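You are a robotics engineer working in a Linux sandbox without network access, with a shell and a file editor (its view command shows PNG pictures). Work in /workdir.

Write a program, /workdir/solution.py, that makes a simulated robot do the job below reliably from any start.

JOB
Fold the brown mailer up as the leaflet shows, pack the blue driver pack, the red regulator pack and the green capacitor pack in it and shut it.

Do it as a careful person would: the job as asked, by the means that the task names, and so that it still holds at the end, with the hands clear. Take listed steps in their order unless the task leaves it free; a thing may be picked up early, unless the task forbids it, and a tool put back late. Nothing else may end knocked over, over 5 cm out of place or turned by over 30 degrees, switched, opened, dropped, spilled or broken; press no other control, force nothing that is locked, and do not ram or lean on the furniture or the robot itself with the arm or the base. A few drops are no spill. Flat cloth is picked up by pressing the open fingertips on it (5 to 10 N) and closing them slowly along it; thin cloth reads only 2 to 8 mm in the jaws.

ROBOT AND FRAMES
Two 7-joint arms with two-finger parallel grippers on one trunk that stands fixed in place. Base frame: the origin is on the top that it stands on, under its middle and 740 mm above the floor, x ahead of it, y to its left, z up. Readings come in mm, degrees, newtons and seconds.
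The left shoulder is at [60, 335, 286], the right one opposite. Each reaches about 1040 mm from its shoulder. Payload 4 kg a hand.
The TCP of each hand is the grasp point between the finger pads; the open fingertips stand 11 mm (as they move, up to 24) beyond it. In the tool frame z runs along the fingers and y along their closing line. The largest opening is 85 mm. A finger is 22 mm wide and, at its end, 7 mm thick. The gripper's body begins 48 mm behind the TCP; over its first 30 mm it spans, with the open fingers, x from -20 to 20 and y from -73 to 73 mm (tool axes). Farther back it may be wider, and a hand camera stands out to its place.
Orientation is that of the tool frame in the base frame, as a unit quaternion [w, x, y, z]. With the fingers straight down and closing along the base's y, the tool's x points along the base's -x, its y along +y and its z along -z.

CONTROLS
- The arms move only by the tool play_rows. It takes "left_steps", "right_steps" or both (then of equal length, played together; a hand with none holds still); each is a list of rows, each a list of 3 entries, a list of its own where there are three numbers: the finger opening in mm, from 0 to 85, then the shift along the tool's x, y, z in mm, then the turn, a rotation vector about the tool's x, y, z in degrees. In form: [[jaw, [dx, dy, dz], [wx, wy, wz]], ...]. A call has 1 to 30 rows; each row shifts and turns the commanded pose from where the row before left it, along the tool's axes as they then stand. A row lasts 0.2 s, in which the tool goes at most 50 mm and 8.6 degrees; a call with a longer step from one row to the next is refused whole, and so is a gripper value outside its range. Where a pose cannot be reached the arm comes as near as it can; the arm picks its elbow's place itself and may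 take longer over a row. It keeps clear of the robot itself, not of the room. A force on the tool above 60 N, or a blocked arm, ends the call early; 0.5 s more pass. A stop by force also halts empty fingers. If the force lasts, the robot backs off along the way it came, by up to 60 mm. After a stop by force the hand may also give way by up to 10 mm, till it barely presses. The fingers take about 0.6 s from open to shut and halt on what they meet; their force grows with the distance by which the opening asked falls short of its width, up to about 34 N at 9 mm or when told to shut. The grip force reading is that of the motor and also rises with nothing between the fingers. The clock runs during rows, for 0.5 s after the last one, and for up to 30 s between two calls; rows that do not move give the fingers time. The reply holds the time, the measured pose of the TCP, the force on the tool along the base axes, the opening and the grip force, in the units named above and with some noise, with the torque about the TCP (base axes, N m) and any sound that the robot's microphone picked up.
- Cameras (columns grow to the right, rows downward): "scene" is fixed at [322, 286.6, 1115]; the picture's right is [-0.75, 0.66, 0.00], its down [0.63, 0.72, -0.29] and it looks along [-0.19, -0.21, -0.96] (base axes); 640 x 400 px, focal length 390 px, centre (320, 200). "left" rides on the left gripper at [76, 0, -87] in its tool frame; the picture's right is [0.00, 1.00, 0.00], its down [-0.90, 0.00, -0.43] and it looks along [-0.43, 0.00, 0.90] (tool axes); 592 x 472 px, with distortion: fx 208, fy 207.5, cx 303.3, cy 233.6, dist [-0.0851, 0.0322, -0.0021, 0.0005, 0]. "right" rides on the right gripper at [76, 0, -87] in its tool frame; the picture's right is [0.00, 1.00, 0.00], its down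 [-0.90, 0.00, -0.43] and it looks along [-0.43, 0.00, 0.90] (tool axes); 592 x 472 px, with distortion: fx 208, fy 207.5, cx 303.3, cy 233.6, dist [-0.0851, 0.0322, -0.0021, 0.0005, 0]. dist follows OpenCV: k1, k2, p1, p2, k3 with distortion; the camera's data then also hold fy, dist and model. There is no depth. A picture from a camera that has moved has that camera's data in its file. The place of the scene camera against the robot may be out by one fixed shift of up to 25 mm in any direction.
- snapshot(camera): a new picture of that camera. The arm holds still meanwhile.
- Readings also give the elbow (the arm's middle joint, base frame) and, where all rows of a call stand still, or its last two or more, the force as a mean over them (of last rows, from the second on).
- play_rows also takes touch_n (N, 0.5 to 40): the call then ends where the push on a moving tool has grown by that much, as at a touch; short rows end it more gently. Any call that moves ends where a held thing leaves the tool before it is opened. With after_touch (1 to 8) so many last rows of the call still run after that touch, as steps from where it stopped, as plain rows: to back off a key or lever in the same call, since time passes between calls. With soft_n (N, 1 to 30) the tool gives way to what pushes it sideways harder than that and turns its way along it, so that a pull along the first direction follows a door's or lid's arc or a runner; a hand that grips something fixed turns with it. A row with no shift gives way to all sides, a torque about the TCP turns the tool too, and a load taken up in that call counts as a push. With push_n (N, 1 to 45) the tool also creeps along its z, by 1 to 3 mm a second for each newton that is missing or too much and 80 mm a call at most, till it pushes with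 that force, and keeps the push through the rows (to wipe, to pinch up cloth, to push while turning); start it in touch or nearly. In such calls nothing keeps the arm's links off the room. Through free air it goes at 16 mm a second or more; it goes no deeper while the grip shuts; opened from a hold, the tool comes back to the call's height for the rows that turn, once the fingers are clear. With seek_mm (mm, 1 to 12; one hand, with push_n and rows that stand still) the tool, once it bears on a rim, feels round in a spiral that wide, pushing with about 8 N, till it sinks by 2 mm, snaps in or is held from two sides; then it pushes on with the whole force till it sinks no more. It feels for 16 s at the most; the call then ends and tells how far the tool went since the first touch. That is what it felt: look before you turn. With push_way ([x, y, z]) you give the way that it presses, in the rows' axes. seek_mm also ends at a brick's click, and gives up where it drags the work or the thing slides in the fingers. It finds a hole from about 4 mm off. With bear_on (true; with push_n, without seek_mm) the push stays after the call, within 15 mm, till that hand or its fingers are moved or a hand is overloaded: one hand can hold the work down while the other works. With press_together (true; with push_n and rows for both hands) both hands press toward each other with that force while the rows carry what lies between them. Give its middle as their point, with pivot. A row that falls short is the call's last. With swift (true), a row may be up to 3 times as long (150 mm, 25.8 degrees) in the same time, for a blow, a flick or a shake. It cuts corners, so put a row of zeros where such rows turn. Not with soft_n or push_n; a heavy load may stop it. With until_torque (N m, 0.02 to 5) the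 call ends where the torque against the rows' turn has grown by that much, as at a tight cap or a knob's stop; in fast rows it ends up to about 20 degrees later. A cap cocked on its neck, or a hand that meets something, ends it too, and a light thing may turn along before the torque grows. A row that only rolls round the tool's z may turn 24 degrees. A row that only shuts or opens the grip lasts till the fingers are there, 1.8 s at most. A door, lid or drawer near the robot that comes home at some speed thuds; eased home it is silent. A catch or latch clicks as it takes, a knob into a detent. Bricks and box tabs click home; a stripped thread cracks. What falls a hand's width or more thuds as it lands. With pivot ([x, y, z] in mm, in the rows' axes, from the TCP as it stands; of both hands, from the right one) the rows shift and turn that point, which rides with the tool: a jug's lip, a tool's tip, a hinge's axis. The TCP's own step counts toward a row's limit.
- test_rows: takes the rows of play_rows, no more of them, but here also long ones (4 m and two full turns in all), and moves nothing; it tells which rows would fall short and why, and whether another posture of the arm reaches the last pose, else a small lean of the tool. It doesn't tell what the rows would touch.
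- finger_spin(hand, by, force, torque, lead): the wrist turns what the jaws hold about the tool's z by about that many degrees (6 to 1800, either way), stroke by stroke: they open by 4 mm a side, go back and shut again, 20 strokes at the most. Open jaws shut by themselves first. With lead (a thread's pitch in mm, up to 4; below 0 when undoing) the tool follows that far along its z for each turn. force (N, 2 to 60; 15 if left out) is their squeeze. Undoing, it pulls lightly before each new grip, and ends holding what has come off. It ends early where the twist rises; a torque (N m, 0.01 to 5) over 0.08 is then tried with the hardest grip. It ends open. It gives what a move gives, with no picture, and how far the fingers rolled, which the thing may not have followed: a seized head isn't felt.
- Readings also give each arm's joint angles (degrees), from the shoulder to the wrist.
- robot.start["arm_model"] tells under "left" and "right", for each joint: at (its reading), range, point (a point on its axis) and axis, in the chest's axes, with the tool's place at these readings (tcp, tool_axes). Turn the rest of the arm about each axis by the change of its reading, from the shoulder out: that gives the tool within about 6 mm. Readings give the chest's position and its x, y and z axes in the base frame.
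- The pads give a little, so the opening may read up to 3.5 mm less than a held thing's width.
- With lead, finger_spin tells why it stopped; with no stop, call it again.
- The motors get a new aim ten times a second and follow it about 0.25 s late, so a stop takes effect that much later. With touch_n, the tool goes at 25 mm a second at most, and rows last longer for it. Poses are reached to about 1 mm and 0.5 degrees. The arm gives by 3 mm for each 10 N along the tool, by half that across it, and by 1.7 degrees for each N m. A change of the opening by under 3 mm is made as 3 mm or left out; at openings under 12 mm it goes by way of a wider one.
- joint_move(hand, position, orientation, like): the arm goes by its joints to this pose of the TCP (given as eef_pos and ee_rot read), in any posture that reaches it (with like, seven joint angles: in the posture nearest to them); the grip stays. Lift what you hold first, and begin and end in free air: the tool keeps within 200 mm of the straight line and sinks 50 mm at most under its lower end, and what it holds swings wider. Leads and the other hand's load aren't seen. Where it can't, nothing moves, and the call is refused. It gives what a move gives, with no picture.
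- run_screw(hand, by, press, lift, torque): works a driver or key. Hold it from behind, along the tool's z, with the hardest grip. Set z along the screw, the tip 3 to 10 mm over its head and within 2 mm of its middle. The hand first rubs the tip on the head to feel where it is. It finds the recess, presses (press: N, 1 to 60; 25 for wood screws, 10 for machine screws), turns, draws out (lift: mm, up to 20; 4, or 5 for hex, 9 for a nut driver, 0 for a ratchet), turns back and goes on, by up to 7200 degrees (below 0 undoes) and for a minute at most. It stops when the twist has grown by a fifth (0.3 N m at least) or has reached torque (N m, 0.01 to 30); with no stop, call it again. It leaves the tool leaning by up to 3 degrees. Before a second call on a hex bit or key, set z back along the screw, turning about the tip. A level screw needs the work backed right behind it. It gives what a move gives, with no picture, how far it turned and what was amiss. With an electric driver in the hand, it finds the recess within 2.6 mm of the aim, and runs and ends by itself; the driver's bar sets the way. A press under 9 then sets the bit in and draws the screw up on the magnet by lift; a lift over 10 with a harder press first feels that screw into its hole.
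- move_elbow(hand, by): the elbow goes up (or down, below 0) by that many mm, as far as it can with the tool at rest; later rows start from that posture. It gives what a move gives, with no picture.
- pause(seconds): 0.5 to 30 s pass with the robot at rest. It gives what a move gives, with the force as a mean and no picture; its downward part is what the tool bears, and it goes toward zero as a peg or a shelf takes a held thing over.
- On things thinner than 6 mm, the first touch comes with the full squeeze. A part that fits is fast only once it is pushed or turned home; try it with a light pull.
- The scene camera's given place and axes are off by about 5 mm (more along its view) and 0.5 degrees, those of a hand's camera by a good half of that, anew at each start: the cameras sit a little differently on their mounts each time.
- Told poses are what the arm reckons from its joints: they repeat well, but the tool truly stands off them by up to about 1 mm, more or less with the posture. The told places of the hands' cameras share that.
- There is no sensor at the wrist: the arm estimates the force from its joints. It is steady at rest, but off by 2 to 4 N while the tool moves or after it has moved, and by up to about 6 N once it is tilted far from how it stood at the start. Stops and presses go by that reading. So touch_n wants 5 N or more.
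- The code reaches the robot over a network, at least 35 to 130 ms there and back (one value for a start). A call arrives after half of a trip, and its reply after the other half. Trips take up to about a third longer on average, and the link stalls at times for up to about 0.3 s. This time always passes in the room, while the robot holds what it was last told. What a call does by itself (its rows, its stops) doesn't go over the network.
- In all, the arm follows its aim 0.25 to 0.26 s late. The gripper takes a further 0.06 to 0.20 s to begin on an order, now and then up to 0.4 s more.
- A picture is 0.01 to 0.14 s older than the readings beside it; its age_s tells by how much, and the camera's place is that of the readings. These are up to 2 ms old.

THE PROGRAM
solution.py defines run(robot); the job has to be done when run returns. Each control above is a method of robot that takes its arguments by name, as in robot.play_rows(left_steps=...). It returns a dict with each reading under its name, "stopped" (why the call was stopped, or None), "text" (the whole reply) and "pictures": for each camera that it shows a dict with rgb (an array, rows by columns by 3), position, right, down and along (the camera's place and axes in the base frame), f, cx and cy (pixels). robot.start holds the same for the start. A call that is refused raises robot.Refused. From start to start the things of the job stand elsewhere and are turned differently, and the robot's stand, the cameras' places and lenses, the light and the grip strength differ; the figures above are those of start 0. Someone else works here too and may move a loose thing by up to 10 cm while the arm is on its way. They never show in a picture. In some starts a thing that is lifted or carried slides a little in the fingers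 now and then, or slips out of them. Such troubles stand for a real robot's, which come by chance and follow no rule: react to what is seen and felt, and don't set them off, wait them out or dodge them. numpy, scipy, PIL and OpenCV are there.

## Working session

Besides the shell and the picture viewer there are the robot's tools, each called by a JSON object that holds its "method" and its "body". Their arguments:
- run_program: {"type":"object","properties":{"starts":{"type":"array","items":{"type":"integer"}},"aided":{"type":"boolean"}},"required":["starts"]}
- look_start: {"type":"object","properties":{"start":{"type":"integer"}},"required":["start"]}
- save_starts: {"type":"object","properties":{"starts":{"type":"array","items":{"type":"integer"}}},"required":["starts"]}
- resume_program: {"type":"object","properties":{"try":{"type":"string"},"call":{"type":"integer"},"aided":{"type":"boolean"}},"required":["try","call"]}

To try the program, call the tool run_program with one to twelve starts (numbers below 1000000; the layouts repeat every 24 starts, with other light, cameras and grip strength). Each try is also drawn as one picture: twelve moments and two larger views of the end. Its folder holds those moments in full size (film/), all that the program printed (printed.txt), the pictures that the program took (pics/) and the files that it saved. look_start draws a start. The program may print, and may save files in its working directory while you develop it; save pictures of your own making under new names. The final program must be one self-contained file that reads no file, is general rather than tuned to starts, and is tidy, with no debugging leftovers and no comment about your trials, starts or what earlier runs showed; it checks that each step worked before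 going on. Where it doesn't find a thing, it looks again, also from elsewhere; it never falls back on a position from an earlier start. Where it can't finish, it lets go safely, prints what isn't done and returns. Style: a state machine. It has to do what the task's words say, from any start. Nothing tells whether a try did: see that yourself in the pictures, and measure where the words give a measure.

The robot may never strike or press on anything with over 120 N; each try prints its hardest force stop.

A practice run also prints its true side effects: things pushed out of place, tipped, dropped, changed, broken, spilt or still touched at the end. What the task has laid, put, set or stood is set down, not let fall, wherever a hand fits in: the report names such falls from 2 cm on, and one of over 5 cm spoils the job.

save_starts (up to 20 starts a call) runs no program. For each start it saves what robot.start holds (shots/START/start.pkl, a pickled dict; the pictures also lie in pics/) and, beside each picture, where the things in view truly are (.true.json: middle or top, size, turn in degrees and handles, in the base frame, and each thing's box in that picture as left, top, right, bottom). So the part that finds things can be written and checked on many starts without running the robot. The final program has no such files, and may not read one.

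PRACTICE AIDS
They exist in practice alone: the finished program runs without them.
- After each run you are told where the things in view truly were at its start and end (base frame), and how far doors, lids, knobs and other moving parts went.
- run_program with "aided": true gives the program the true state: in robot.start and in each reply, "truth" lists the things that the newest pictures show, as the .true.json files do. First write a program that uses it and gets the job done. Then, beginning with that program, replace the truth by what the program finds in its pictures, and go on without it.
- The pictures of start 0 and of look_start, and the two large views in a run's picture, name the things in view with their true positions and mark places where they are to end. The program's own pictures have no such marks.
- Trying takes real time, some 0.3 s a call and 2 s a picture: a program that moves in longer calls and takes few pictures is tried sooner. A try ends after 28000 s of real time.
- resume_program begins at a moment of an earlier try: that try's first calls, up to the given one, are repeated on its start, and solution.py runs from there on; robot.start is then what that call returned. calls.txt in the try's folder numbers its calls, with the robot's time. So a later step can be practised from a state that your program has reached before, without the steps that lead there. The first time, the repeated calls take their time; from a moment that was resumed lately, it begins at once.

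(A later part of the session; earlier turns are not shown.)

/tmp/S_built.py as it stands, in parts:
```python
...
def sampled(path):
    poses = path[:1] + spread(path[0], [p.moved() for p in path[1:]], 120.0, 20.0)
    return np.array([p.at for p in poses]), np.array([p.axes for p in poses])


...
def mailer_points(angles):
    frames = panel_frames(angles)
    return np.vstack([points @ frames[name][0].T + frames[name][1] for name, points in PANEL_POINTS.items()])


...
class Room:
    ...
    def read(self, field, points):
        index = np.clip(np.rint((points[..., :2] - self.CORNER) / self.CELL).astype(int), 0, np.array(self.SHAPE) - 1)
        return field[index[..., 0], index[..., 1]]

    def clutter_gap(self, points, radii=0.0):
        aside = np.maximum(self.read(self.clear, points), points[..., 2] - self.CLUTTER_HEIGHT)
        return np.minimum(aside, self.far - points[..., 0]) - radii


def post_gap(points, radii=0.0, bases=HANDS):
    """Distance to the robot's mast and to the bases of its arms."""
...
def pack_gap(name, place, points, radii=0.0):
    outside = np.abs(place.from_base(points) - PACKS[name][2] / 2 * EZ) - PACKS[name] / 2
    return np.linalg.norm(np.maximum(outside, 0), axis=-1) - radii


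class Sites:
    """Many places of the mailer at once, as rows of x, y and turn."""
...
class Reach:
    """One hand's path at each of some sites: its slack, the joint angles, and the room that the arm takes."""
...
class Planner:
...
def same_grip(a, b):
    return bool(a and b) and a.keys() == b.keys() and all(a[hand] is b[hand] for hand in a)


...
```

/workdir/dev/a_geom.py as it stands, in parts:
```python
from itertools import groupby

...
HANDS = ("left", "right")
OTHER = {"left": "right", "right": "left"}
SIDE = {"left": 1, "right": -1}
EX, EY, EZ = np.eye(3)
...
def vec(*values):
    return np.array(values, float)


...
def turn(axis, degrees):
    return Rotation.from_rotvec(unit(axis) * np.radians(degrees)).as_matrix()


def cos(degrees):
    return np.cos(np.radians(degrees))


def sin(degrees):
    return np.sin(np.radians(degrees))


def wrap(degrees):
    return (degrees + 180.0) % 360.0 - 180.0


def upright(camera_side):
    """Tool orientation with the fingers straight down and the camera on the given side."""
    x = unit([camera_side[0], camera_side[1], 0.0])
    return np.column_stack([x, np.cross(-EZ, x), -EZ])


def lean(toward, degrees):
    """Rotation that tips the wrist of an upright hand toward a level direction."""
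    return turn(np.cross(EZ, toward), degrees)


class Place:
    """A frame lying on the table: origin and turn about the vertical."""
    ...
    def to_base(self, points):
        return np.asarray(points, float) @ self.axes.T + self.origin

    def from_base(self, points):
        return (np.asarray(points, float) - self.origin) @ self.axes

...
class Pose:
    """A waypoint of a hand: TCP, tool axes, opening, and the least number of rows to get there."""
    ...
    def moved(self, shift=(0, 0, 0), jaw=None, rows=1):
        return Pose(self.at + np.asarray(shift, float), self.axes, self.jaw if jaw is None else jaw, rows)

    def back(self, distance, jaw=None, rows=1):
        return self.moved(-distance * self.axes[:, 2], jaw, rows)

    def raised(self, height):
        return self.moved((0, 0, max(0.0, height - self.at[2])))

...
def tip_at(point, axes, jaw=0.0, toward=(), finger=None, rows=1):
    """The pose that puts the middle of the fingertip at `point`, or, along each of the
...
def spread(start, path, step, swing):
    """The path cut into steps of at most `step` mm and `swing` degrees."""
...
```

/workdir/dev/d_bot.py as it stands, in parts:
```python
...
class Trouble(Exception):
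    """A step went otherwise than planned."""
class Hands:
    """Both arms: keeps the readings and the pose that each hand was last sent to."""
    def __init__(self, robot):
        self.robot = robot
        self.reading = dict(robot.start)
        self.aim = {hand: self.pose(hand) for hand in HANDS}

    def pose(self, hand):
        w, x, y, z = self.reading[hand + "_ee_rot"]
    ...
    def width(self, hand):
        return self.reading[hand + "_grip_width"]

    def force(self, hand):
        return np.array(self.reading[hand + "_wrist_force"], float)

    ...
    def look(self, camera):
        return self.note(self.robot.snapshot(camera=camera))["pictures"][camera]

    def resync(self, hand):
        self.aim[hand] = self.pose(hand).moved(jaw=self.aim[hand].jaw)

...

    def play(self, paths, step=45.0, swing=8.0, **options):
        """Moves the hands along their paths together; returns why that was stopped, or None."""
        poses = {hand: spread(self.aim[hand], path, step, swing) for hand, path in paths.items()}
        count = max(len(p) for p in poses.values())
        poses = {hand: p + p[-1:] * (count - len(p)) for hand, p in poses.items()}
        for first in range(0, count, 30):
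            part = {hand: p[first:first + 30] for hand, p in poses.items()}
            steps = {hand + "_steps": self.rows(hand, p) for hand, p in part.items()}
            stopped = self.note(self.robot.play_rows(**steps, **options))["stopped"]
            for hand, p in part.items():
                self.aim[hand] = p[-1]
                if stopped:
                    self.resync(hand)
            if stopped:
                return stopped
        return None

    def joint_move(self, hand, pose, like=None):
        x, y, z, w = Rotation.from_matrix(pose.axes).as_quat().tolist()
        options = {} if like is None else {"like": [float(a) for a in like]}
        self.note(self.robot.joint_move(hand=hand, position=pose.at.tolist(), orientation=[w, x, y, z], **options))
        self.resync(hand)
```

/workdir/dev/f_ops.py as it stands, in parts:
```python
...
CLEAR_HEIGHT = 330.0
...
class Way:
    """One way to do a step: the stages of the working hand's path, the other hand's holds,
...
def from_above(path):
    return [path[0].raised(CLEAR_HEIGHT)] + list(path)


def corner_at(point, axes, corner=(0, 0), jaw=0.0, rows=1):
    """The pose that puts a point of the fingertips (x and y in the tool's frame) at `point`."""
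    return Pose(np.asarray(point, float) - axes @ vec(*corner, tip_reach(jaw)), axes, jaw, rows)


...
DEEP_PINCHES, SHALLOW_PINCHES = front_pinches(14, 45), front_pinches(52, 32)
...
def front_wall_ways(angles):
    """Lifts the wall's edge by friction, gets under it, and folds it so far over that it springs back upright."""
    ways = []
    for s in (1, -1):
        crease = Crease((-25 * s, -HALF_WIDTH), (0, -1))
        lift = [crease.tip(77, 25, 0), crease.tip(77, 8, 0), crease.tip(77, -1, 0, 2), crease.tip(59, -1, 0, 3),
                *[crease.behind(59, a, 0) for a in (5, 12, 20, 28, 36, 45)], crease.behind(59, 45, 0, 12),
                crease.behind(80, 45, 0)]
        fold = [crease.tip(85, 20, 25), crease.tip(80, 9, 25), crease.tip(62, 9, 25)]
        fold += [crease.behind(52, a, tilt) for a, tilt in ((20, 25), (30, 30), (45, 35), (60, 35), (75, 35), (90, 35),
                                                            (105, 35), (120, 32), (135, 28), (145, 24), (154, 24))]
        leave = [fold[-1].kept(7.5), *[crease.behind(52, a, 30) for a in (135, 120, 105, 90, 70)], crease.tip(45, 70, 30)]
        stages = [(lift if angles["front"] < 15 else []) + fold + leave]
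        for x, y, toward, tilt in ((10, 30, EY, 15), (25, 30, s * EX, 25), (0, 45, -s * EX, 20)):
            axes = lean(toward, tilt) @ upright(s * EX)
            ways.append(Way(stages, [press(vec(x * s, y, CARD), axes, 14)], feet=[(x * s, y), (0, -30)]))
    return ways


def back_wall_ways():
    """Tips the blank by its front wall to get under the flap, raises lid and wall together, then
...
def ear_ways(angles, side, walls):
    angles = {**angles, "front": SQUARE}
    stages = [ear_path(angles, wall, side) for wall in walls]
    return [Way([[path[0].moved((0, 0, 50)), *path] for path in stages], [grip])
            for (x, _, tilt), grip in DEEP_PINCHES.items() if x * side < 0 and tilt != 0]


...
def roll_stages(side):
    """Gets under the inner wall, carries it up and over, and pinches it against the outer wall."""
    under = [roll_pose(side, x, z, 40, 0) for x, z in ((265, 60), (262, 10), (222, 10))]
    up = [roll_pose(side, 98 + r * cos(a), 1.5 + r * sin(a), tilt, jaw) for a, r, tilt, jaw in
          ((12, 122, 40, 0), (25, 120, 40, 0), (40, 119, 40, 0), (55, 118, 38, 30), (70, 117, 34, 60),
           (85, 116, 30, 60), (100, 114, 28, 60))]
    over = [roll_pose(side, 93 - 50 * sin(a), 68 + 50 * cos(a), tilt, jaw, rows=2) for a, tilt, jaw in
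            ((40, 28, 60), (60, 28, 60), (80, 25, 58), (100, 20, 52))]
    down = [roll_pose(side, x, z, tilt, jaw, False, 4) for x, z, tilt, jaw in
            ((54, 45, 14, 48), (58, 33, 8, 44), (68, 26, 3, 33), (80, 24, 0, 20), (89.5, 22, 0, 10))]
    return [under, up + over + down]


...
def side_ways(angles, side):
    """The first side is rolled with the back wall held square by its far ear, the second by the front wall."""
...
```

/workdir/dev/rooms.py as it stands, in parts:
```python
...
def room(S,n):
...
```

```bash
cd /workdir && python3 - <<'E'
p='dev/f_ops.py'; s=open(p).read()
s=s.replace("((10, 30, EY, 15), (25, 30, s * EX, 25), (0, 45, -s * EX, 20))","((10, 30, EY, 15), (20, 42, s * EX, 25))")
s+='''

class Grasp:
    """A way to hold a pack across its width, in the pack's frame: the hand leans along its length."""

    def __init__(self, name, camera, tilt):
        self.name, self.camera, self.tilt, self.width = name, camera, tilt, PACKS[name][1]
        axes = lean(EX, tilt) @ upright(camera * EX)
        self.shut = tip_at(vec(0, 0, 8), axes, self.width, toward=(-EZ,)).moved(jaw=0, rows=4)
        wide = self.width + 30
        self.take = [self.shut.moved((0, 0, 70), wide), self.shut.moved(jaw=wide), self.shut]

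    def put(self, place, height):
        """Down from above and away again, with the pack's underside coming to rest at `height`."""
        down = place.poses([self.shut.moved((0, 0, height))])[0]
        return [down.moved((0, 0, 100 - height)), down, down.moved(jaw=self.width + 10, rows=4),
                down.moved((0, 0, 100 - height), self.width + 10)]


def grasps(name, tilts):
    return [Grasp(name, camera, tilt) for tilt in tilts for camera in (1, -1)]


BERTHS = {"red": (-33, 2, 90, CARD), "green": (28, 2, 90, CARD), "blue": (0, -8, 0, CARD + 22)}


def packing_ways(grasp, hands):
    """Red and green lie across the box and blue along it on top of them; the hand keeps off the lid."""
    x, y, yaw, height = BERTHS[grasp.name]
    ways = []
    for berth in (Place(x, y, yaw), Place(x, y, yaw + 180)):
        path = grasp.put(berth, height)
        camera, _, fingers = path[0].axes.T
        if fingers[1] > -0.01 and (camera[1] < 0.1 or fingers[1] > 0.3):
            way = Way([path], hands=hands, cost=3.0 * abs(grasp.tilt))
            way.grasp, way.berth, way.height = grasp, berth, height
            ways.append(way)
    return ways
'''
open(p,'w').write(s)

p='dev/d_bot.py'; s=open(p).read()
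a=s.index("    def play(self"); 
s=s[:a]+'''    def play(self, paths, step=45.0, swing=8.0, **options):
        """Moves the hands along their paths together; returns why that was stopped, or None."""
        poses = {hand: spread(self.aim[hand], path, step, swing) for hand, path in paths.items()}
        count = max(len(p) for p in poses.values())
        poses = {hand: p + p[-1:] * (count - len(p)) for hand, p in poses.items()}
        first = 0
        while first < count:
            part = {hand: p[first:first + 30] for hand, p in poses.items()}
            steps = {hand + "_steps": self.rows(hand, p) for hand, p in part.items()}
            stopped = self.note(self.robot.play_rows(**steps, **options))["stopped"]
            for hand, p in part.items():
                self.aim[hand] = p[-1]
                if stopped or np.linalg.norm(self.pose(hand).at - p[-1].at) > 25:
                    stopped = stopped or f"the {hand} arm fell short"
                    done = int(np.argmin([np.linalg.norm(pose.at - self.pose(hand).at) for pose in p]))
                    self.aim[hand] = self.pose(hand).moved(jaw=p[done].jaw)
            if not stopped:
                first += 30
            elif "left the tool" in stopped and not self.laden:
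                first += done + 1
                poses = {hand: p[:first] + spread(self.aim[hand], p[first:first + 1], step, swing)[-1:] + p[first + 1:]
                         for hand, p in poses.items()}
            else:
                return stopped
        return None

    def go(self, hand, path, step=45.0, swing=8.0):
        stopped = self.play({hand: path}, step, swing)
        if stopped:
            raise Trouble(stopped)

    def joint_move(self, hand, pose, like):
        x, y, z, w = Rotation.from_matrix(pose.axes).as_quat().tolist()
        try:
            reply = self.robot.joint_move(hand=hand, position=pose.at.tolist(), orientation=[w, x, y, z],
                                          like=[float(angle) for angle in like])
        except self.robot.Refused as refusal:
            raise Trouble(str(refusal)) from refusal
        self.note(reply)
        self.resync(hand)
        if reply["stopped"]:
            raise Trouble(reply["stopped"])
'''
s=s.replace('''        self.aim = {hand: self.pose(hand) for hand in HANDS}
''','''        self.aim = {hand: self.pose(hand) for hand in HANDS}
        self.laden = False
''')
s=s.replace('''    def force(self, hand):''','''    def joints(self, hand):
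        return np.array(self.reading[hand + "_joint angles"], float)

    def force(self, hand):''')
s=s.replace('''                poses = {hand: p[:first] + spread(self.aim[hand], p[first:first + 1], step, swing)[-1:] + p[first + 1:]
                         for hand, p in poses.items()}
''','')
open(p,'w').write(s)
E
cat > dev/h_job.py <<'E'


# ---------------------------------------------------------------- the robot at the table

class Bench:
    """What the robot believes about the things on the table, and the moves that all steps share."""

    def __init__(self, robot):
        self.hands = Hands(robot)
        self.arms = {hand: Arm(hand, robot.start) for hand in HANDS}
        self.room = self.place = self.holding = None
        self.angles = {name: 0.0 for name in PANELS}
        self.loose, self.packed = {}, {}

    def balls(self, hand, path):
        at, axes = sampled(path)
        slack, joints, elbow, wrist = self.arms[hand].follow(at[None], axes[None])
        return slack[0], joints[0], self.arms[hand].balls(at, axes, elbow[0], wrist[0])

    def present_balls(self, hand):
        pose, arm = self.hands.pose(hand), self.arms[hand]
        return arm.balls(pose.at, pose.axes, np.array(self.hands.reading[hand + "_elbow"]),
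                         pose.at - arm.tool * pose.axes[:, 2])

    def rise(self, hand):
        if self.hands.aim[hand].at[2] < CLEAR_HEIGHT - 10:
            self.hands.go(hand, [self.hands.aim[hand].raised(CLEAR_HEIGHT)])

    def nearest(self, hand, poses):
        """Of these poses, the one within easy reach that the joints get to soonest."""
        at, axes = np.array([[p.at] for p in poses]), np.array([[p.axes] for p in poses])
        slack, joints, _, _ = self.arms[hand].follow(at, axes)
        best = np.argmin(np.abs(joints[:, 0] - self.hands.joints(hand)).max(1) + 20 * np.maximum(EASY_SLACK - slack, 0))
        return poses[best], joints[best, 0]

    def stand_aside(self, hand):
        spot = vec(400, 430 * SIDE[hand], CLEAR_HEIGHT + 40)
        self.rise(hand)
        if np.linalg.norm(self.hands.pose(hand).at - spot) > 20:
            poses = [Pose(spot, upright((cos(a), sin(a))), 0) for a in range(0, 360, 30)]
            self.hands.joint_move(hand, *self.nearest(hand, poses))

    def make_way(self, hand, path):
        """Sends the other hand aside if it is idle and near this hand's way."""
        other = OTHER[hand]
        if other not in (self.holding or {}):
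            _, _, balls = self.balls(hand, [self.hands.aim[hand].raised(CLEAR_HEIGHT), *path])
            if (gap(balls, ARM_BALLS, self.present_balls(other), ARM_BALLS).min() < 50
                    or SIDE[other] * (self.hands.pose(other).at[1] - path[0].at[1]) < 100):
                self.stand_aside(other)

    def hover(self, hand, path):
        """Takes the hand over the beginning of a path, in the posture that suits all of it."""
        path = from_above(path)
        self.rise(hand)
        self.make_way(hand, path)
        joints = self.balls(hand, path)[1][0]
        try:
            self.hands.joint_move(hand, path[0], joints)
        except Trouble:
            self.stand_aside(hand)
            self.hands.joint_move(hand, path[0], joints)

    def follow(self, hand, path, step=15.0, swing=8.0):
        """Plays a path that is given in the mailer's frame; the way to its beginning is through free air."""
        path = self.place.poses(path)
        if np.linalg.norm(path[0].at - self.hands.aim[hand].at) > 60:
            self.hands.go(hand, path[:1])
        self.hands.go(hand, path, step, swing)

    def let_go(self):
        for hand, path in (self.holding or {}).items():
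            aim = self.hands.aim[hand]
            opened = aim.moved(jaw=path[0].jaw, rows=4 if path[0].jaw else 1)
            self.hands.go(hand, [opened, opened.back(75), opened.back(75).raised(CLEAR_HEIGHT)])
        self.holding = None

    def take_hold(self, grip):
        """Holds the mailer as `grip` says (a path for each hand in it), unless that is so already."""
        if same_grip(grip, self.holding):
            return
        self.let_go()
        for hand, path in grip.items():
            self.hover(hand, self.place.poses(path))
            self.confirm(hand)
            self.holding = {**(self.holding or {}), hand: path}
            self.follow(hand, path, 25)
            if path[0].jaw and not 1.0 < self.hands.width(hand) < 9.0:
                raise Trouble("the fingers did not get the card")
        self.holding = grip

    def confirm(self, hand):
        """Looks whether the mailer still lies where the step was planned for."""
        planned = self.place
        self.see_mailer(hand)
        if np.linalg.norm(self.place.origin - planned.origin) > 15 or abs(wrap(self.place.yaw - planned.yaw)) > 6:
            raise Trouble("the mailer is not where it was")

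    def drag(self, grip, places):
        self.take_hold(grip)
        stopped = self.hands.play({hand: [place.poses([path[-1].moved()])[0] for place in places]
                                   for hand, path in grip.items()})
        hand, path = next(iter(grip.items()))
        pose = self.hands.pose(hand)
        spin = pose.axes @ path[-1].axes.T
        yaw = np.degrees(np.arctan2(spin[1, 0], spin[0, 0]))
        self.place = Place(*(pose.at - turn(EZ, yaw) @ path[-1].at)[:2], yaw) if stopped else places[-1]
        if stopped:
            raise Trouble(stopped)

    def grips(self):
        if self.angles["front"] < 60:
            return []
        pinches = SHALLOW_PINCHES if self.packed else DEEP_PINCHES
        return [{hand: path} for path in pinches.values() for hand in HANDS]

    def plan(self, ways, shapes=({},)):
        planner = Planner(self.arms, self.room, self.place, self.angles, self.loose)
        return planner.plan(ways, shapes, self.grips(), self.holding)

    def prepare(self, ways, shapes=({},)):
        """Clears the way, slides the mailer to where the step can be done, takes hold of it, and brings
        the working hand over it. Returns the way chosen and that hand."""
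        for _ in range(5):
            plan = self.plan(ways, shapes)
            if plan is None:
                raise Trouble("no place was found where the arms can do this")
            if not plan.blocking:
                break
            self.set_aside(plan.blocking[0], [place.origin for _, places in plan.drags for place in places])
        else:
            raise Trouble("packs keep lying in the way")
        for grip, places in plan.drags:
            self.drag(grip, places)
        if plan.way.holds:
            self.take_hold({OTHER[plan.worker]: plan.way.holds[0]})
            self.hover(plan.worker, self.place.poses(plan.way.work))
            self.confirm(plan.worker)
        else:
            self.let_go()
        return plan.way, plan.worker

    # -- packs

    def able(self, hand, path, sites):
        return Reach(self.arms[hand], self.room, from_above(path), sites).slack

    def takes(self, name, tilts):
        """The grasps that reach a loose pack without touching the mailer, each with the hands that can."""
        place, card = self.loose[name], self.place.to_base(mailer_points(self.angles))
        card, found = card[card[:, 2] > 8], []
        for grasp in grasps(name, tilts):
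            hands = []
            for hand in HANDS:
                reach = Reach(self.arms[hand], self.room, from_above(grasp.take), Sites([place.x, place.y, place.yaw]))
                if reach.slack[0] >= LEAST_SLACK and (len(card) == 0 or gap(reach.balls, ARM_BALLS, card, 0).min() > 8):
                    hands.append(hand)
            if hands:
                found.append((grasp, hands))
        return found

    def pick(self, hand, grasp):
        name = grasp.name
        planned = self.loose[name]
        self.hover(hand, planned.poses(grasp.take))
        self.hands.go(hand, planned.poses([grasp.take[0].moved((0, 0, 40))]))
        self.see_pack(hand, name)
        place = self.loose[name]
        if np.linalg.norm(place.origin - planned.origin) > 25 or abs(wrap(place.yaw - planned.yaw)) > 20:
            raise Trouble(f"the {name} pack is not where it was")
        self.hands.go(hand, place.poses(grasp.take), 25)
        if abs(self.hands.width(hand) + 1.5 - grasp.width) > 5:
            raise Trouble(f"the fingers did not get the {name} pack")
        self.hands.laden = True

    def carry_path(self, hand, start, goal):
        """A low way over the table that keeps the hand and its load off the mailer and the robot."""
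        card = self.place.to_base(mailer_points(self.angles))
        spin = Rotation.from_matrix(goal.axes @ start.axes.T).as_rotvec(degrees=True)[2]
        middle = (start.at + goal.at) / 2
        vias = [middle, *self.place.to_base([(-150, -60, 0), (150, -60, 0)]), *[middle + shift * EX for shift in (80, 160)]]
        best = (np.inf, None)
        for rise, via, swing in product((0, 190), vias, (spin, spin - 360 * np.sign(spin))):
            corners = np.array([start.at, vec(*via[:2], middle[2]), goal.at]) + rise * EZ
            lengths = np.cumsum([0, *np.linalg.norm(np.diff(corners, axis=0), axis=1)]) + np.arange(3)
            path = [Pose([np.interp(share * lengths[-1], lengths, c) for c in corners.T], turn(EZ, share * swing) @ start.axes, 0)
                    for share in np.linspace(0, 1, int(lengths[-1] / 40 + abs(swing) / 20) + 2)]
            slack, joints, balls = self.balls(hand, [start, *path, goal])
            load = np.array([p.at + 20 * p.axes[:, 2] for p in path])
            free = min(gap(balls, ARM_BALLS, card, 0).min(), post_gap(balls[:, 8:], ARM_BALLS[8:]).min(), post_gap(load, 55).min(),
                       self.room.clutter_gap(balls, ARM_BALLS).min(), self.room.clutter_gap(load, 55).min())
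            low = load[np.abs(self.place.from_base(load)[:, :2]).max(1) > 40]
            free = min(free, gap(low, vec(52), card[card[:, 2] > 80], 0) if len(low) and (card[:, 2] > 80).any() else 99)
            overhang = np.maximum(30 - self.room.read(self.room.support, load), 0).max()
            cost = lengths[-1] + abs(swing) + 3 * rise + 10 * overhang
            if slack >= LEAST_SLACK / 2 and free > 3 and np.abs(joints[0] - self.hands.joints(hand)).max() < 100 and cost < best[0]:
                best = (cost, [*path, goal])
        return best[1]

    def carry(self, hand, grasp, path):
        """Lifts the pack in the hand and takes it over the beginning of `path`."""
        start = self.hands.aim[hand].moved((0, 0, 100))
        self.hands.go(hand, [start], 30)
        route = self.carry_path(hand, start, path[0])
        if route is None:
            self.hover(hand, path)
        else:
            self.make_way(hand, route)
        self.hands.go(hand, route or path[:1], 30)
        if abs(self.hands.width(hand) + 1.5 - grasp.width) > 5:
            raise Trouble(f"the {grasp.name} pack slipped")

    def set_down(self, hand, path):
        _, down, opened, away = path
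        self.hands.go(hand, [down.moved((0, 0, 25))], 25)
        stopped = self.hands.play({hand: [down.moved((0, 0, -2))]}, 5, touch_n=8)
        early = self.hands.pose(hand).at[2] - down.at[2]
        if stopped and early > 14:
            raise Trouble("the pack met something on its way down")
        self.hands.laden = False
        self.hands.go(hand, [self.hands.aim[hand].moved(jaw=opened.jaw, rows=5), away], 25)
        self.rise(hand)

    def set_aside(self, name, busy=()):
        """Moves a loose pack to a spot away from the work, from which a hand can take it nearly upright."""
        self.let_go()
        place = self.loose[name]
        rows = np.array(list(product(range(0, 500, 30), range(-600, 601, 30), range(0, 360, 30))), float)
        spots = np.column_stack([rows[:, :2], np.full(len(rows), 11)])
        card = self.place.to_base(mailer_points(self.angles))
        free = np.min([self.room.read(self.room.support, spots) + 10, self.room.clutter_gap(spots) - 20, post_gap(spots) - 10,
                       np.linalg.norm(spots[:, None, :2] - card[:, :2], axis=2).min(1) - 20,
                       *[pack_gap(other, at, spots) - 40 for other, at in self.loose.items() if other != name]], 0)
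        busy = np.array([vec(250, 0, 0), self.place.origin, *busy])
        away = np.minimum(np.linalg.norm(spots[:, None] - busy, axis=2).min(1), 470)
        cost = 0.15 * np.linalg.norm(spots - place.origin, axis=1) + 0.1 * np.abs(wrap(rows[:, 2] - place.yaw)) - away
        keep = np.flatnonzero(free > 60)
        keep = keep[np.argsort(cost[keep])[:1500]]
        sites, best = Sites(rows[keep]), (np.inf,)
        again = np.max([self.able(hand, g.take[1:2], sites) for g in grasps(name, (0, 20, -20)) for hand in HANDS], 0)
        for grasp, hands in self.takes(name, ALL_TILTS):
            for hand in hands:
                slack = np.minimum(self.able(hand, grasp.take[1:2], sites), again)
                total = np.where(slack >= LEAST_SLACK + 2, cost[keep] + abs(grasp.tilt), np.inf)
                if total.min() < best[0]:
                    best = (total.min(), hand, grasp, Place(*sites.rows[total.argmin()]))
        if best[0] == np.inf:
            raise Trouble(f"the {name} pack cannot be moved")
        _, hand, grasp, spot = best
        path = grasp.put(spot, 0)
        self.pick(hand, grasp)
        self.carry(hand, grasp, path)
        self.set_down(hand, path)
        self.loose[name] = spot
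E
cat > dev/i_steps.py <<'E'


# ---------------------------------------------------------------- the state machine

class Job(Bench):
    """Each state does one step or finds it done, and returns the state that follows."""

    def nearer_side(self, sides):
        return max(sides, key=lambda side: side * self.place.axes[0, 0])

    def front_wall(self):
        if self.angles["front"] > 83:
            return "back_wall"
        way, worker = self.prepare(front_wall_ways(self.angles), [{"front": a} for a in (20, 90, 150)])
        self.follow(worker, way.work)
        self.rise(worker)
        self.let_go()
        self.inspect(["front"])
        return "front_wall"

    def back_wall(self):
        if self.angles["back"] > 52:
            return "ears"
        way, worker = self.prepare(back_wall_ways(), [{"back": a} for a in (8, 30, 60, 90, 130)])
        (under, fold), (grip, tipped, hold), holder = way.stages, way.holds, OTHER[worker]
        self.follow(holder, tipped, 5, 3)
        self.follow(worker, under, 20)
        self.follow(holder, grip[-1:], 5, 3)
        self.let_go()
        self.holding = {worker: under}
        self.hover(holder, self.place.poses(hold))
        self.holding = {holder: hold}
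        self.follow(holder, hold, 25)
        self.follow(worker, fold, 25)
        self.rise(worker)
        self.let_go()
        self.inspect(["back", "lid"])
        return "back_wall"

    def ears(self):
        open_ears = {side: [wall for wall in ("back", "front") if self.angles[wall + " ear", side] < 72] for side in (1, -1)}
        sides = [side for side in (1, -1) if open_ears[side]]
        if not sides:
            return "sides"
        side = self.nearer_side(sides)
        way, worker = self.prepare(ear_ways(self.angles, side, open_ears[side]))
        for stage in way.stages:
            self.follow(worker, stage, 20)
        self.rise(worker)
        self.inspect(["back", ("back ear", side), ("front ear", side)])
        return "ears"

    def sides(self):
        sides = [side for side in (1, -1) if self.angles["inner", side] < 75 or self.angles["outer", side] < 84]
        if not sides:
            return "packs"
        side = self.nearer_side(sides)
        shapes = [{("outer", side): a} for a in (10, 40, 70)] + [{"back": 90}]
        way, worker = self.prepare(side_ways(self.angles, side), shapes)
        (under, roll, seat), (grip, tipped), holder = way.stages, way.holds, OTHER[worker]
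        self.follow(holder, tipped, 5, 2)
        self.follow(worker, under, 20)
        self.follow(holder, [grip[-1].moved((0, 0, -1))], 5, 2)
        self.follow(worker, roll)
        self.follow(worker, seat)
        self.rise(worker)
        self.let_go()
        self.inspect(["front", "back", ("outer", side), ("top", side), ("inner", side)])
        return "sides"

    def packs(self):
        name = next((name for name in PACKS if name not in self.packed), None)
        if name is None:
            return "wings"
        ways = [way for grasp, hands in self.takes(name, PACKING_TILTS) for way in packing_ways(grasp, hands)]
        if not ways:
            self.set_aside(name)
            return "packs"
        way, hand = self.prepare(ways)
        self.pick(hand, way.grasp)
        self.carry(hand, way.grasp, self.place.poses(way.work))
        self.confirm(hand)
        self.hands.go(hand, self.place.poses(way.work[:1]))
        self.set_down(hand, self.place.poses(way.work))
        del self.loose[name]
        self.packed[name] = way.berth
        self.inspect([])
        return "packs"

    def wings(self):
        return "done"
E
python3 - <<'E'
p='/workdir/dev/f_ops.py'; s=open(p).read()
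s=s.replace('''    return [under, up + over + down]
''','''    seat = [down[-1].moved((0, 0, -5), jaw=6, rows=4), down[-1].moved((0, 0, -5), jaw=30, rows=4), down[-1].moved((0, 0, 60), jaw=30),
            *[corner_at((side * 94, -8, z), upright(-EY), rows=rows) for z, rows in ((84, 4), (74, 1), (65, 3), (65, 3), (100, 1))]]
    return [under, up + over + down, seat]
''')
s=s.replace('''BERTHS =''','''PACKING_TILTS = (0, 20, -20, 33, -33)
ALL_TILTS = (*PACKING_TILTS, 45, -45, 55, -55)
BERTHS =''')
open(p,'w').write(s)
E
sed -i 's/^from itertools import groupby/from itertools import groupby, product/' dev/a_geom.py
cat > dev/run.py <<'E'
# dev wrapper: logging, truth eyes, pickled states (dev only)
import sys,os,glob,pickle,time,re,traceback,types; sys.path.insert(0,'/workdir/dev')
import numpy as np, build, rooms
S=build.load(); sys.modules['S']=S
np.set_printoptions(precision=0,suppress=True,linewidth=200)
LOG=None
def log(*a):
    global LOG
    if LOG is None: LOG=open('log.txt','w')
    print(*a,file=LOG); LOG.flush()
TN={'front wall':'front','back wall':'back','lid':'lid','tuck flap':'flap'}
for w,s in(('left',-1),('right',1)):
    for a,b in(('front ear','front ear'),('back ear','back ear'),('outer wall','outer'),('wall top','top'),('inner wall','inner'),('lid wing','wing')): TN[w+' '+a]=(b,s)
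def short(k): return {'front':'F','back':'B','lid':'L','flap':'T'}[k] if isinstance(k,str) else ''.join(w[0] for w in k[0].split())+'+-'[k[1]<0]
PN={'red':'red regulator pack','green':'green capacitor pack','blue':'blue driver pack'}
class Spy:
    def __init__(s,robot):
        s.r=robot; s.start=robot.start; s.Refused=robot.Refused; s.truth={}; s.fresh=set(); s.t=robot.start['t']; s.job=None; s.verbose=0; s.n=0; s.rep=robot.start; s.note(robot.start)
    def note(s,rep):
        s.fresh=set(); s.t=rep.get('t',s.t); s.rep={**s.rep,**rep}
        for t in rep.get('truth',[]) or []:
            if isinstance(t,dict): s.truth[t['name']]=t; s.fresh.add(t['name'])
        for l in rep.get('text','').split('\n'):
            if any(w in l for w in('sound','heard','short','click')): log('   >>%.0f'%s.t,l[:160])
        if rep.get('stopped'): log('   stopped %.0f:'%s.t,rep['stopped'][:150])
    def box(s): t=s.truth['brown mailer']; return S.Place(t['centre'][0],t['centre'][1],t['yaw'])
    def pack(s,n): t=s.truth[PN[n]]; return S.Place(t['centre'][0],t['centre'][1],t['yaw'])
    def angles(s,fresh=False): return {v:s.truth['brown mailer '+k]['now'] for k,v in TN.items() if 'brown mailer '+k in (s.fresh if fresh else s.truth)}
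    def st(s,tag,hands=True):
        if 'brown mailer' not in s.truth: log('%5.1f %s'%(s.t,tag)); return
        m=s.truth['brown mailer']; f=s.job.place if s.job and s.job.place else s.box(); R=s.rep
        hs=' '.join('%s%s F%s g%.0f'%(h[0].upper(),f.from_base(R[h+'_eef_pos']),np.array(R[h+'_wrist_force'])@f.axes,R[h+'_grip_width']) for h in S.HANDS if R[h+'_eef_pos'][2]<300) if hands else ''
        hs=re.sub(r'\s+',' ',hs.replace('.','')).replace('[ ','[')
        A=s.angles(); ch={k:v for k,v in A.items() if abs(v-getattr(s,'last',{}).get(k,0))>0.6 or not hands and abs(v)>0.6}; s.last={**getattr(s,'last',{}),**ch}
        log('%5.1f %s'%(s.t,tag),hs,'|%s%d,%d,%d y%d t%d|'%('' if 'brown mailer' in s.fresh else '?',*m['centre'],m['yaw'],m['tilt']),' '.join('%s%d'%(short(k),v) for k,v in ch.items()))
    def __getattr__(s,name):
        fn=getattr(s.__dict__['r'],name)
        def call(**k):
            try: rep=fn(**k)
            except s.Refused as e: log('   refused',name,str(e)[:200]); raise
            s.note(rep)
            if name=='snapshot':
                s.n+=1; pic=rep['pictures'][k['camera']]; j=s.job
                pickle.dump(dict(pic=pic,camera=k['camera'],truth=dict(s.truth),fresh=set(s.fresh),t=s.t,reading={a:b for a,b in s.rep.items() if a.startswith(('left','right'))}),open('pic_%06.1f_%s.pkl'%(s.t,k['camera']),'wb'))
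            elif s.verbose and name!='joint_move': s.st(name[:4])
            return rep
        return call
class TruthJob(S.Job):
    def survey(s):
        spy=s.hands.robot; s.room=rooms.room(S,s.layout)
        for h in S.HANDS: s.rise(h)
        for h in S.HANDS:
            if any(n not in spy.truth for n in PN.values()): s.stand_aside(h); s.hands.look(h)
        s.place=spy.box(); s.loose={n:spy.pack(n) for n in PN}
        return 'front_wall'
    def see_mailer(s,hand,free=()):
        spy=s.hands.robot; s.hands.look(hand)
        if 'brown mailer' not in spy.fresh: s.hands.look('scene')
        if 'brown mailer' in spy.fresh: s.place=spy.box()
    def inspect(s,free):
        spy=s.hands.robot
        for c in ('left','right','scene'):
            s.hands.look(c)
            if 'brown mailer' in spy.fresh and all(k in spy.angles(True) for k in free) and c!='left': break
        s.place=spy.box(); s.angles.update(spy.angles())
    def see_pack(s,hand,name):
        spy=s.hands.robot; s.hands.look(hand); p=spy.pack(name); old=s.loose[name]
        s.loose[name]=S.Place(p.x,p.y,old.yaw+S.wrap(2*(p.yaw-old.yaw))/2)
def _plan(s,ways,shapes=({},)):
    t=time.process_time(); p=_plan0(s,ways,shapes)
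    log('   plan %.0fs:'%(time.process_time()-t),p and ('way %d by %s'%(ways.index(p.way),p.worker),[(list(g),str(pl[-1])) for g,pl in p.drags],p.blocking)); return p
_plan0=S.Bench.plan; S.Bench.plan=_plan
def save(job,state):
    d={k:v for k,v in job.__dict__.items() if k not in('hands','holding')}
    key=None
    if job.holding:
        (h,path),=job.holding.items()
        key=next(((h,n,k) for n in('DEEP_PINCHES','SHALLOW_PINCHES') for k,v in getattr(S,n).items() if v is path),(h,None,path))
    spy=job.hands.robot
    pickle.dump((d,key,job.hands.aim,state,spy.truth,{k:v for k,v in spy.rep.items() if k not in('pictures','arm_model')}),open('state_%06.1f.pkl'%spy.t,'wb'))
def begin(robot,cls=TruthJob,resume=None):
    spy=Spy(robot); state='survey'
    if resume:
        fs=glob.glob('/workdir/runs/%s/state_*.pkl'%resume); f=min(fs,key=lambda f:abs(float(f.split('_')[-1][:-4])-spy.t)); log('resume',f,spy.t)
        d,key,aim,state,truth,rep=pickle.load(open(f,'rb'))
        job=cls.__new__(cls); job.__dict__.update(d); spy.start={**rep,**robot.start}; spy.rep=spy.start; spy.truth={**truth,**spy.truth}
        job.hands=S.Hands(spy); job.hands.aim=aim
        job.holding=key and {key[0]:getattr(S,key[1])[key[2]] if key[1] else key[2]}
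    else:
        job=cls(spy)
        e=np.array(robot.start['left_eef_pos'])
        job.layout=min(range(24),key=lambda i:np.linalg.norm(np.array(START[i])-[*e,*robot.start['right_eef_pos']]))
    spy.job=job
    return job,state,spy
def drive(job,state,until='done',verbose=(),limit=4):
    spy=job.hands.robot; n=0; last=None
    while state!=until and state!='done':
        n=n+1 if state==last else 0; last=state
        if n>limit: log('too often'); break
        save(job,state); spy.st('== '+state,False); spy.verbose=state in verbose or verbose=='all'
        try: state=getattr(job,state)()
        except S.Trouble as e: log('TROUBLE',e); spy.st('at'); break
    save(job,state); spy.st('== end '+state,False); return state
START=pickle.load(open('/workdir/dev/starts.pkl','rb'))
E
python3 - <<'E'
import pickle
L=[]
for i in range(24):
    d=pickle.load(open(f'/workdir/shots/{i}/start.pkl','rb')); L.append([*d['left_eef_pos'],*d['right_eef_pos']])
pickle.dump(L,open('/workdir/dev/starts.pkl','wb'))
E
cat > solution.py <<'E'
import sys; sys.path.insert(0,'/workdir/dev')
from run import *
def run(robot):
    job,state,spy=begin(robot); log('layout',job.layout)
    drive(job,state,verbose='all',limit=3)
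E
python3 -c "import solution"
```

```text
(no output)
```

{"method": "run_program", "body": {"starts": [17,8], "aided": true}}

```text
start 17: the program crashed; ended at 0 s after 0 calls; force stops 0; side effects: none; picture: runs/034_start17/film.png
truly, at the start (base frame, mm): brown mailer middle [248.0, -1.0, 2.0], turned 77.0 degrees; blue driver pack middle [242.0, -440.0, 11.0], turned -122.0 degrees; brown mailer inside top [244.0, 0.0, 3.0], turned 77.0 degrees; red regulator pack middle [369.0, 340.0, 11.0], turned -89.0 degrees; green capacitor pack middle [194.0, -334.0, 11.0], turned -9.0 degrees; brown mailer right front ear middle [365.0, 96.0, 2.0], turned to -0.0 degrees (shut 90.0, open 0.0); brown mailer left front ear middle [309.0, -140.0, 2.0], turned to -0.0 degrees (shut 90.0, open 0.0); brown mailer left inner wall middle [201.0, -201.0, 2.0], turned to 0.0 degrees (shut 90.0, open 0.0); brown mailer left wall top middle [209.0, -165.0, 2.0], turned to 0.0 degrees (shut 90.0, open 0.0); brown mailer front wall middle [338.0, -22.0, 2.0], turned to 0.0 degrees (shut 90.0, open 0.0); brown mailer left outer wall middle [218.0, -130.0, 2.0], turned to -0.0 degrees (shut 90.0, open 0.0); brown mailer right wall top middle [287.0, 163.0, 2.0], turned to 0.0 degrees (shut 90.0, open 0.0); brown mailer right outer wall middle [278.0, 127.0, 2.0], turned to -0.0 degrees (shut 90.0, open 0.0); brown mailer right inner wall middle [295.0, 199.0, 2.0], turned to 0.0 degrees (shut 90.0, open 0.0); brown mailer left back ear middle [131.0, -98.0, 2.0], turned to 0.0 degrees (shut 90.0, open 0.0)
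truly, at the end (base frame, mm): brown mailer middle [248.0, -1.0, 2.0], turned 77.0 degrees; blue driver pack middle [242.0, -440.0, 11.0], turned -122.0 degrees; brown mailer inside top [244.0, 0.0, 3.0], turned 77.0 degrees; red regulator pack middle [369.0, 340.0, 11.0], turned -89.0 degrees; green capacitor pack middle [194.0, -334.0, 11.0], turned -9.0 degrees; brown mailer right front ear middle [365.0, 96.0, 2.0], turned to -0.0 degrees (shut 90.0, open 0.0); brown mailer left front ear middle [309.0, -140.0, 2.0], turned to -0.0 degrees (shut 90.0, open 0.0); brown mailer left inner wall middle [201.0, -201.0, 2.0], turned to 0.0 degrees (shut 90.0, open 0.0); brown mailer left wall top middle [209.0, -165.0, 2.0], turned to 0.0 degrees (shut 90.0, open 0.0); brown mailer front wall middle [338.0, -22.0, 2.0], turned to 0.0 degrees (shut 90.0, open 0.0); brown mailer left outer wall middle [218.0, -130.0, 2.0], turned to -0.0 degrees (shut 90.0, open 0.0); brown mailer right wall top middle [287.0, 163.0, 2.0], turned to 0.0 degrees (shut 90.0, open 0.0); brown mailer right outer wall middle [278.0, 127.0, 2.0], turned to -0.0 degrees (shut 90.0, open 0.0); brown mailer right inner wall middle [295.0, 199.0, 2.0], turned to 0.0 degrees (shut 90.0, open 0.0); brown mailer left back ear middle [131.0, -98.0, 2.0], turned to 0.0 degrees (shut 90.0, open 0.0)
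truly, parts that move: brown mailer right front ear turns from 90 (shut) to 0 (open) degrees: -0 at the start, -0 to -0 on the way, -0 at the end; brown mailer left front ear turns from 90 (shut) to 0 (open) degrees: -0 at the start, -0 to -0 on the way, -0 at the end; brown mailer left inner wall turns from 90 (shut) to 0 (open) degrees: 0 at the start, 0 to 0 on the way, 0 at the end; brown mailer left wall top turns from 90 (shut) to 0 (open) degrees: 0 at the start, 0 to 0 on the way, 0 at the end; brown mailer front wall turns from 90 (shut) to 0 (open) degrees: 0 at the start, 0 to 0 on the way, 0 at the end; brown mailer left outer wall turns from 90 (shut) to 0 (open) degrees: -0 at the start, -0 to -0 on the way, -0 at the end; brown mailer right wall top turns from 90 (shut) to 0 (open) degrees: 0 at the start, 0 to 0 on the way, 0 at the end; brown mailer right outer wall turns from 90 (shut) to 0 (open) degrees: -0 at the start, -0 to -0 on the way, -0 at the end
Traceback (most recent call last):
  File "solution.py", line 5, in run
    drive(job,state,verbose='all',limit=3)
    ~~~~~^^^^^^^^^^^^^^^^^^^^^^^^^^^^^^^^^
  File "/workdir/dev/run.py", line 100, in drive
    save(job,state); spy.st('== '+state,False); spy.verbose=state in verbose or verbose=='all'
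                     ~~~~~~^^^^^^^^^^^^^^^^^^^
  File "/workdir/dev/run.py", line 34, in st
    A=s.angles(); ch={k:v for k,v in A.items() if abs(v-getattr(s,'last',{}).get(k,0))>0.6 or not hands and abs(v)>0.6}; s.last={**getattr(s,'last',{}),**ch}
                                                        ^^^^^^^^^^^^^^^^^^^^^^^^
AttributeError: 'function' object has no attribute 'get'

start 8: the program crashed; ended at 0 s after 0 calls; force stops 0; side effects: none; picture: runs/034_start8/film.png
truly, at the start (base frame, mm): brown mailer middle [237.0, 100.0, 2.0], turned 80.0 degrees; blue driver pack middle [40.0, -153.0, 11.0], turned -53.0 degrees; brown mailer inside top [233.0, 100.0, 3.0], turned 80.0 degrees; red regulator pack middle [184.0, 428.0, 11.0], turned 153.0 degrees; green capacitor pack middle [287.0, -204.0, 11.0], turned -93.0 degrees; brown mailer left front ear middle [306.0, -35.0, 2.0], turned to -0.0 degrees (shut 90.0, open 0.0); brown mailer right front ear middle [348.0, 203.0, 2.0], turned to -0.0 degrees (shut 90.0, open 0.0); brown mailer front wall middle [328.0, 84.0, 2.0], turned to 0.0 degrees (shut 90.0, open 0.0); brown mailer right inner wall middle [273.0, 302.0, 2.0], turned to 0.0 degrees (shut 90.0, open 0.0); brown mailer right wall top middle [266.0, 266.0, 2.0], turned to 0.0 degrees (shut 90.0, open 0.0); brown mailer right outer wall middle [260.0, 230.0, 2.0], turned to -0.0 degrees (shut 90.0, open 0.0); brown mailer left outer wall middle [215.0, -30.0, 2.0], turned to -0.0 degrees (shut 90.0, open 0.0); brown mailer left wall top middle [208.0, -67.0, 2.0], turned to 0.0 degrees (shut 90.0, open 0.0); brown mailer left inner wall middle [202.0, -102.0, 2.0], turned to 0.0 degrees (shut 90.0, open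 0.0); brown mailer right back ear middle [168.0, 235.0, 2.0], turned to 0.0 degrees (shut 90.0, open 0.0)
truly, at the end (base frame, mm): brown mailer middle [237.0, 100.0, 2.0], turned 80.0 degrees; blue driver pack middle [40.0, -153.0, 11.0], turned -53.0 degrees; brown mailer inside top [233.0, 100.0, 3.0], turned 80.0 degrees; red regulator pack middle [184.0, 428.0, 11.0], turned 153.0 degrees; green capacitor pack middle [287.0, -204.0, 11.0], turned -93.0 degrees; brown mailer left front ear middle [306.0, -35.0, 2.0], turned to -0.0 degrees (shut 90.0, open 0.0); brown mailer right front ear middle [348.0, 203.0, 2.0], turned to -0.0 degrees (shut 90.0, open 0.0); brown mailer front wall middle [328.0, 84.0, 2.0], turned to 0.0 degrees (shut 90.0, open 0.0); brown mailer right inner wall middle [273.0, 302.0, 2.0], turned to 0.0 degrees (shut 90.0, open 0.0); brown mailer right wall top middle [266.0, 266.0, 2.0], turned to 0.0 degrees (shut 90.0, open 0.0); brown mailer right outer wall middle [260.0, 230.0, 2.0], turned to -0.0 degrees (shut 90.0, open 0.0); brown mailer left outer wall middle [215.0, -30.0, 2.0], turned to -0.0 degrees (shut 90.0, open 0.0); brown mailer left wall top middle [208.0, -67.0, 2.0], turned to 0.0 degrees (shut 90.0, open 0.0); brown mailer left inner wall middle [202.0, -102.0, 2.0], turned to 0.0 degrees (shut 90.0, open 0.0); brown mailer right back ear middle [168.0, 235.0, 2.0], turned to 0.0 degrees (shut 90.0, open 0.0)
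truly, parts that move: brown mailer left front ear turns from 90 (shut) to 0 (open) degrees: -0 at the start, -0 to -0 on the way, -0 at the end; brown mailer right front ear turns from 90 (shut) to 0 (open) degrees: -0 at the start, -0 to -0 on the way, -0 at the end; brown mailer front wall turns from 90 (shut) to 0 (open) degrees: 0 at the start, 0 to 0 on the way, 0 at the end; brown mailer right inner wall turns from 90 (shut) to 0 (open) degrees: 0 at the start, 0 to 0 on the way, 0 at the end; brown mailer right wall top turns from 90 (shut) to 0 (open) degrees: 0 at the start, 0 to 0 on the way, 0 at the end; brown mailer right outer wall turns from 90 (shut) to 0 (open) degrees: -0 at the start, -0 to -0 on the way, -0 at the end; brown mailer left outer wall turns from 90 (shut) to 0 (open) degrees: -0 at the start, -0 to -0 on the way, -0 at the end; brown mailer left wall top turns from 90 (shut) to 0 (open) degrees: 0 at the start, 0 to 0 on the way, 0 at the end
Traceback (most recent call last):
  File "solution.py", line 5, in run
    drive(job,state,verbose='all',limit=3)
    ~~~~~^^^^^^^^^^^^^^^^^^^^^^^^^^^^^^^^^
  File "/workdir/dev/run.py", line 100, in drive
    save(job,state); spy.st('== '+state,False); spy.verbose=state in verbose or verbose=='all'
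                     ~~~~~~^^^^^^^^^^^^^^^^^^^
  File "/workdir/dev/run.py", line 34, in st
    A=s.angles(); ch={k:v for k,v in A.items() if abs(v-getattr(s,'last',{}).get(k,0))>0.6 or not hands and abs(v)>0.6}; s.last={**getattr(s,'last',{}),**ch}
                                                        ^^^^^^^^^^^^^^^^^^^^^^^^
AttributeError: 'function' object has no attribute 'get'
```

```bash
cd /workdir && sed -i "s/s.job=None; s.verbose=0;/s.job=None; s.last={}; s.verbose=0;/" dev/run.py && cat > dev/mock.py <<'E'
# kinematic stand-in for the robot: tests planning and code paths offline (dev only)
import sys,os,json,glob,pickle,time; sys.path.insert(0,'/workdir/dev')
os.environ['OMP_NUM_THREADS']=os.environ['OPENBLAS_NUM_THREADS']='1'
import numpy as np, build, rooms
from scipy.spatial.transform import Rotation as Ro
S=build.load()
EXTRA={3:{'red':(230,180,20)},16:{'red':(250,330,40)},22:{'green':(150,-470,30)}}
class Mock:
    class Refused(Exception): pass
    def __init__(s,i):
        s.start=pickle.load(open(f'/workdir/shots/{i}/start.pkl','rb')); s.r=dict(s.start); s.arms={h:S.Arm(h,s.start) for h in S.HANDS}; s.job=None; s.calls=0; s.notes=[]
    def set(s,h,at,R,jaw,q=None):
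        x,y,z,w=Ro.from_matrix(R).as_quat(); s.r[h+'_eef_pos']=at; s.r[h+'_ee_rot']=[w,x,y,z]
        sl,j,e,_=s.arms[h].follow(at[None,None],R[None,None]); s.r[h+'_joint angles']=j[0,0]; s.r[h+'_elbow']=e[0,0]
        if jaw is not None:
            w=max(jaw,3)
            if s.job.grasp and jaw==0: w=s.job.grasp.width-1
            s.r[h+'_grip_width']=w
        return sl[0]
    def get(s,h):
        w,x,y,z=s.r[h+'_ee_rot']; return np.array(s.r[h+'_eef_pos'],float),Ro.from_quat([x,y,z,w]).as_matrix()
    def rep(s,dt): s.r['t']+=dt; s.calls+=1; return {**s.r,'stopped':None}
    def play_rows(s,left_steps=None,right_steps=None,**k):
        for h,rows in(('left',left_steps),('right',right_steps)):
            if rows:
                at,R=s.get(h); n=len(rows); assert n<=30
                for jaw,d,w in rows:
                    assert np.linalg.norm(d)<=50 and np.linalg.norm(w)<=8.6 and 0<=jaw<=85,(jaw,d,w)
                    at=at+R@d; R=R@Ro.from_rotvec(w,degrees=True).as_matrix()
                if s.set(h,at,R,jaw)<0: s.notes.append('SLACK')
        return s.rep(0.2*n+0.5)
    def joint_move(s,hand,position,orientation,like):
        w,x,y,z=orientation; dt=np.abs(np.array(like)-s.r[hand+'_joint angles']).max()/20+1
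        s.set(hand,np.array(position),Ro.from_quat([x,y,z,w]).as_matrix(),None); s.r[hand+'_joint angles']=np.array(like); return s.rep(dt)
    def pause(s,seconds): return s.rep(seconds)
AFTER={'front':89,'back':65,'lid':-12,'back ear':88,'front ear':88,'outer':90,'top':90,'inner':90,'wing':91,'flap':62}
class MockJob(S.Job):
    grasp=None
    def see_mailer(s,*a,**k): pass
    def see_pack(s,*a,**k): pass
    def inspect(s,free,*a,**k):
        for n in free: s.angles[n]=AFTER[n if isinstance(n,str) else n[0]]
        if any(n[0]=='outer' for n in free) or s.angles['outer',1]+s.angles['outer',-1]>80: s.angles['back']=89
        if s.state=='lid': s.angles.update(lid=90,flap=90)
    def pick(s,h,g): s.grasp=g; super().pick(h,g)
    def set_down(s,h,p): super().set_down(h,p); s.grasp=None
    def set_aside(s,name,*a):
        super().set_aside(name,*a); p=s.loose[name]; s.out+='[%s>%.0f,%.0f]'%(name[0],p.x,p.y)
    def carry_path(s,*a):
        r=super().carry_path(*a); s.out+='J' if r is None else 'H' if max(p.at[2] for p in r)>200 else ''; return r
    def plan(s,ways,shapes=({},)):
        p=super().plan(ways,shapes)
        if p and not p.blocking:
            q=p.drags[-1][1][-1] if p.drags else s.place
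            s.out+=' %s:%s%d'%(s.state[:2],p.worker[0],ways.index(p.way))+('*%d(%.0f,%.0f,%.0f)'%(len(p.drags),q.x,q.y,S.wrap(q.yaw)) if p.drags else '')
        return p
def sim(i,until='done'):
    T={}
    for f in glob.glob(f'/workdir/shots/{i}/pics/*.true.json'):
        for t in json.load(open(f))['things']: T[t['name']]=t
    P=lambda t:S.Place(*t['centre'][:2],t['yaw'])
    m=Mock(i); j=MockJob(m); m.job=j; j.room=rooms.room(S,i); j.place=P(T['brown mailer']); j.out=''
    j.loose={n.split()[0]:P(t) for n,t in T.items() if n.endswith('pack') and 'goal' not in n}; j.loose.update({k:S.Place(*v) for k,v in EXTRA.get(i,{}).items()})
    j.state='front_wall'; t=time.process_time()
    try:
        for n in range(40):
            if j.state in('done',until): break
            j.state=getattr(j,j.state)()
    except S.Trouble as e: j.out+=' TROUBLE(%s) %s'%(j.state,e)
    print('%2d t=%.0f calls=%d cpu=%.0f'%(i,m.r['t'],m.calls,time.process_time()-t),j.out,*set(m.notes),flush=True)
if __name__=='__main__':
    from multiprocessing import Pool
    L=[int(a) for a in sys.argv[1:]] or range(24)
    Pool(2).map(sim,L,1)
E
python3 dev/mock.py 17 8
```

```text
 8 t=436 calls=122 cpu=53  fr:r3 ba:l2*1(237,120,-32) ea:l0*1(237,120,58) ea:l0*2(277,280,-115) si:l0*1(277,200,-115) si:l0*1(297,100,80) pa:l0J pa:l0 TROUBLE(packs) the blue pack cannot be moved
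17 t=413 calls=129 cpu=93  fr:l0 ba:r6*1(328,-1,-170) ea:l0*1(348,39,-126) ea:r0*2(408,39,-80) si:r0*1(348,-141,-80) si:r0*1(348,-81,92) pa:l0 pa:r0 pa:r1 SLACK
```

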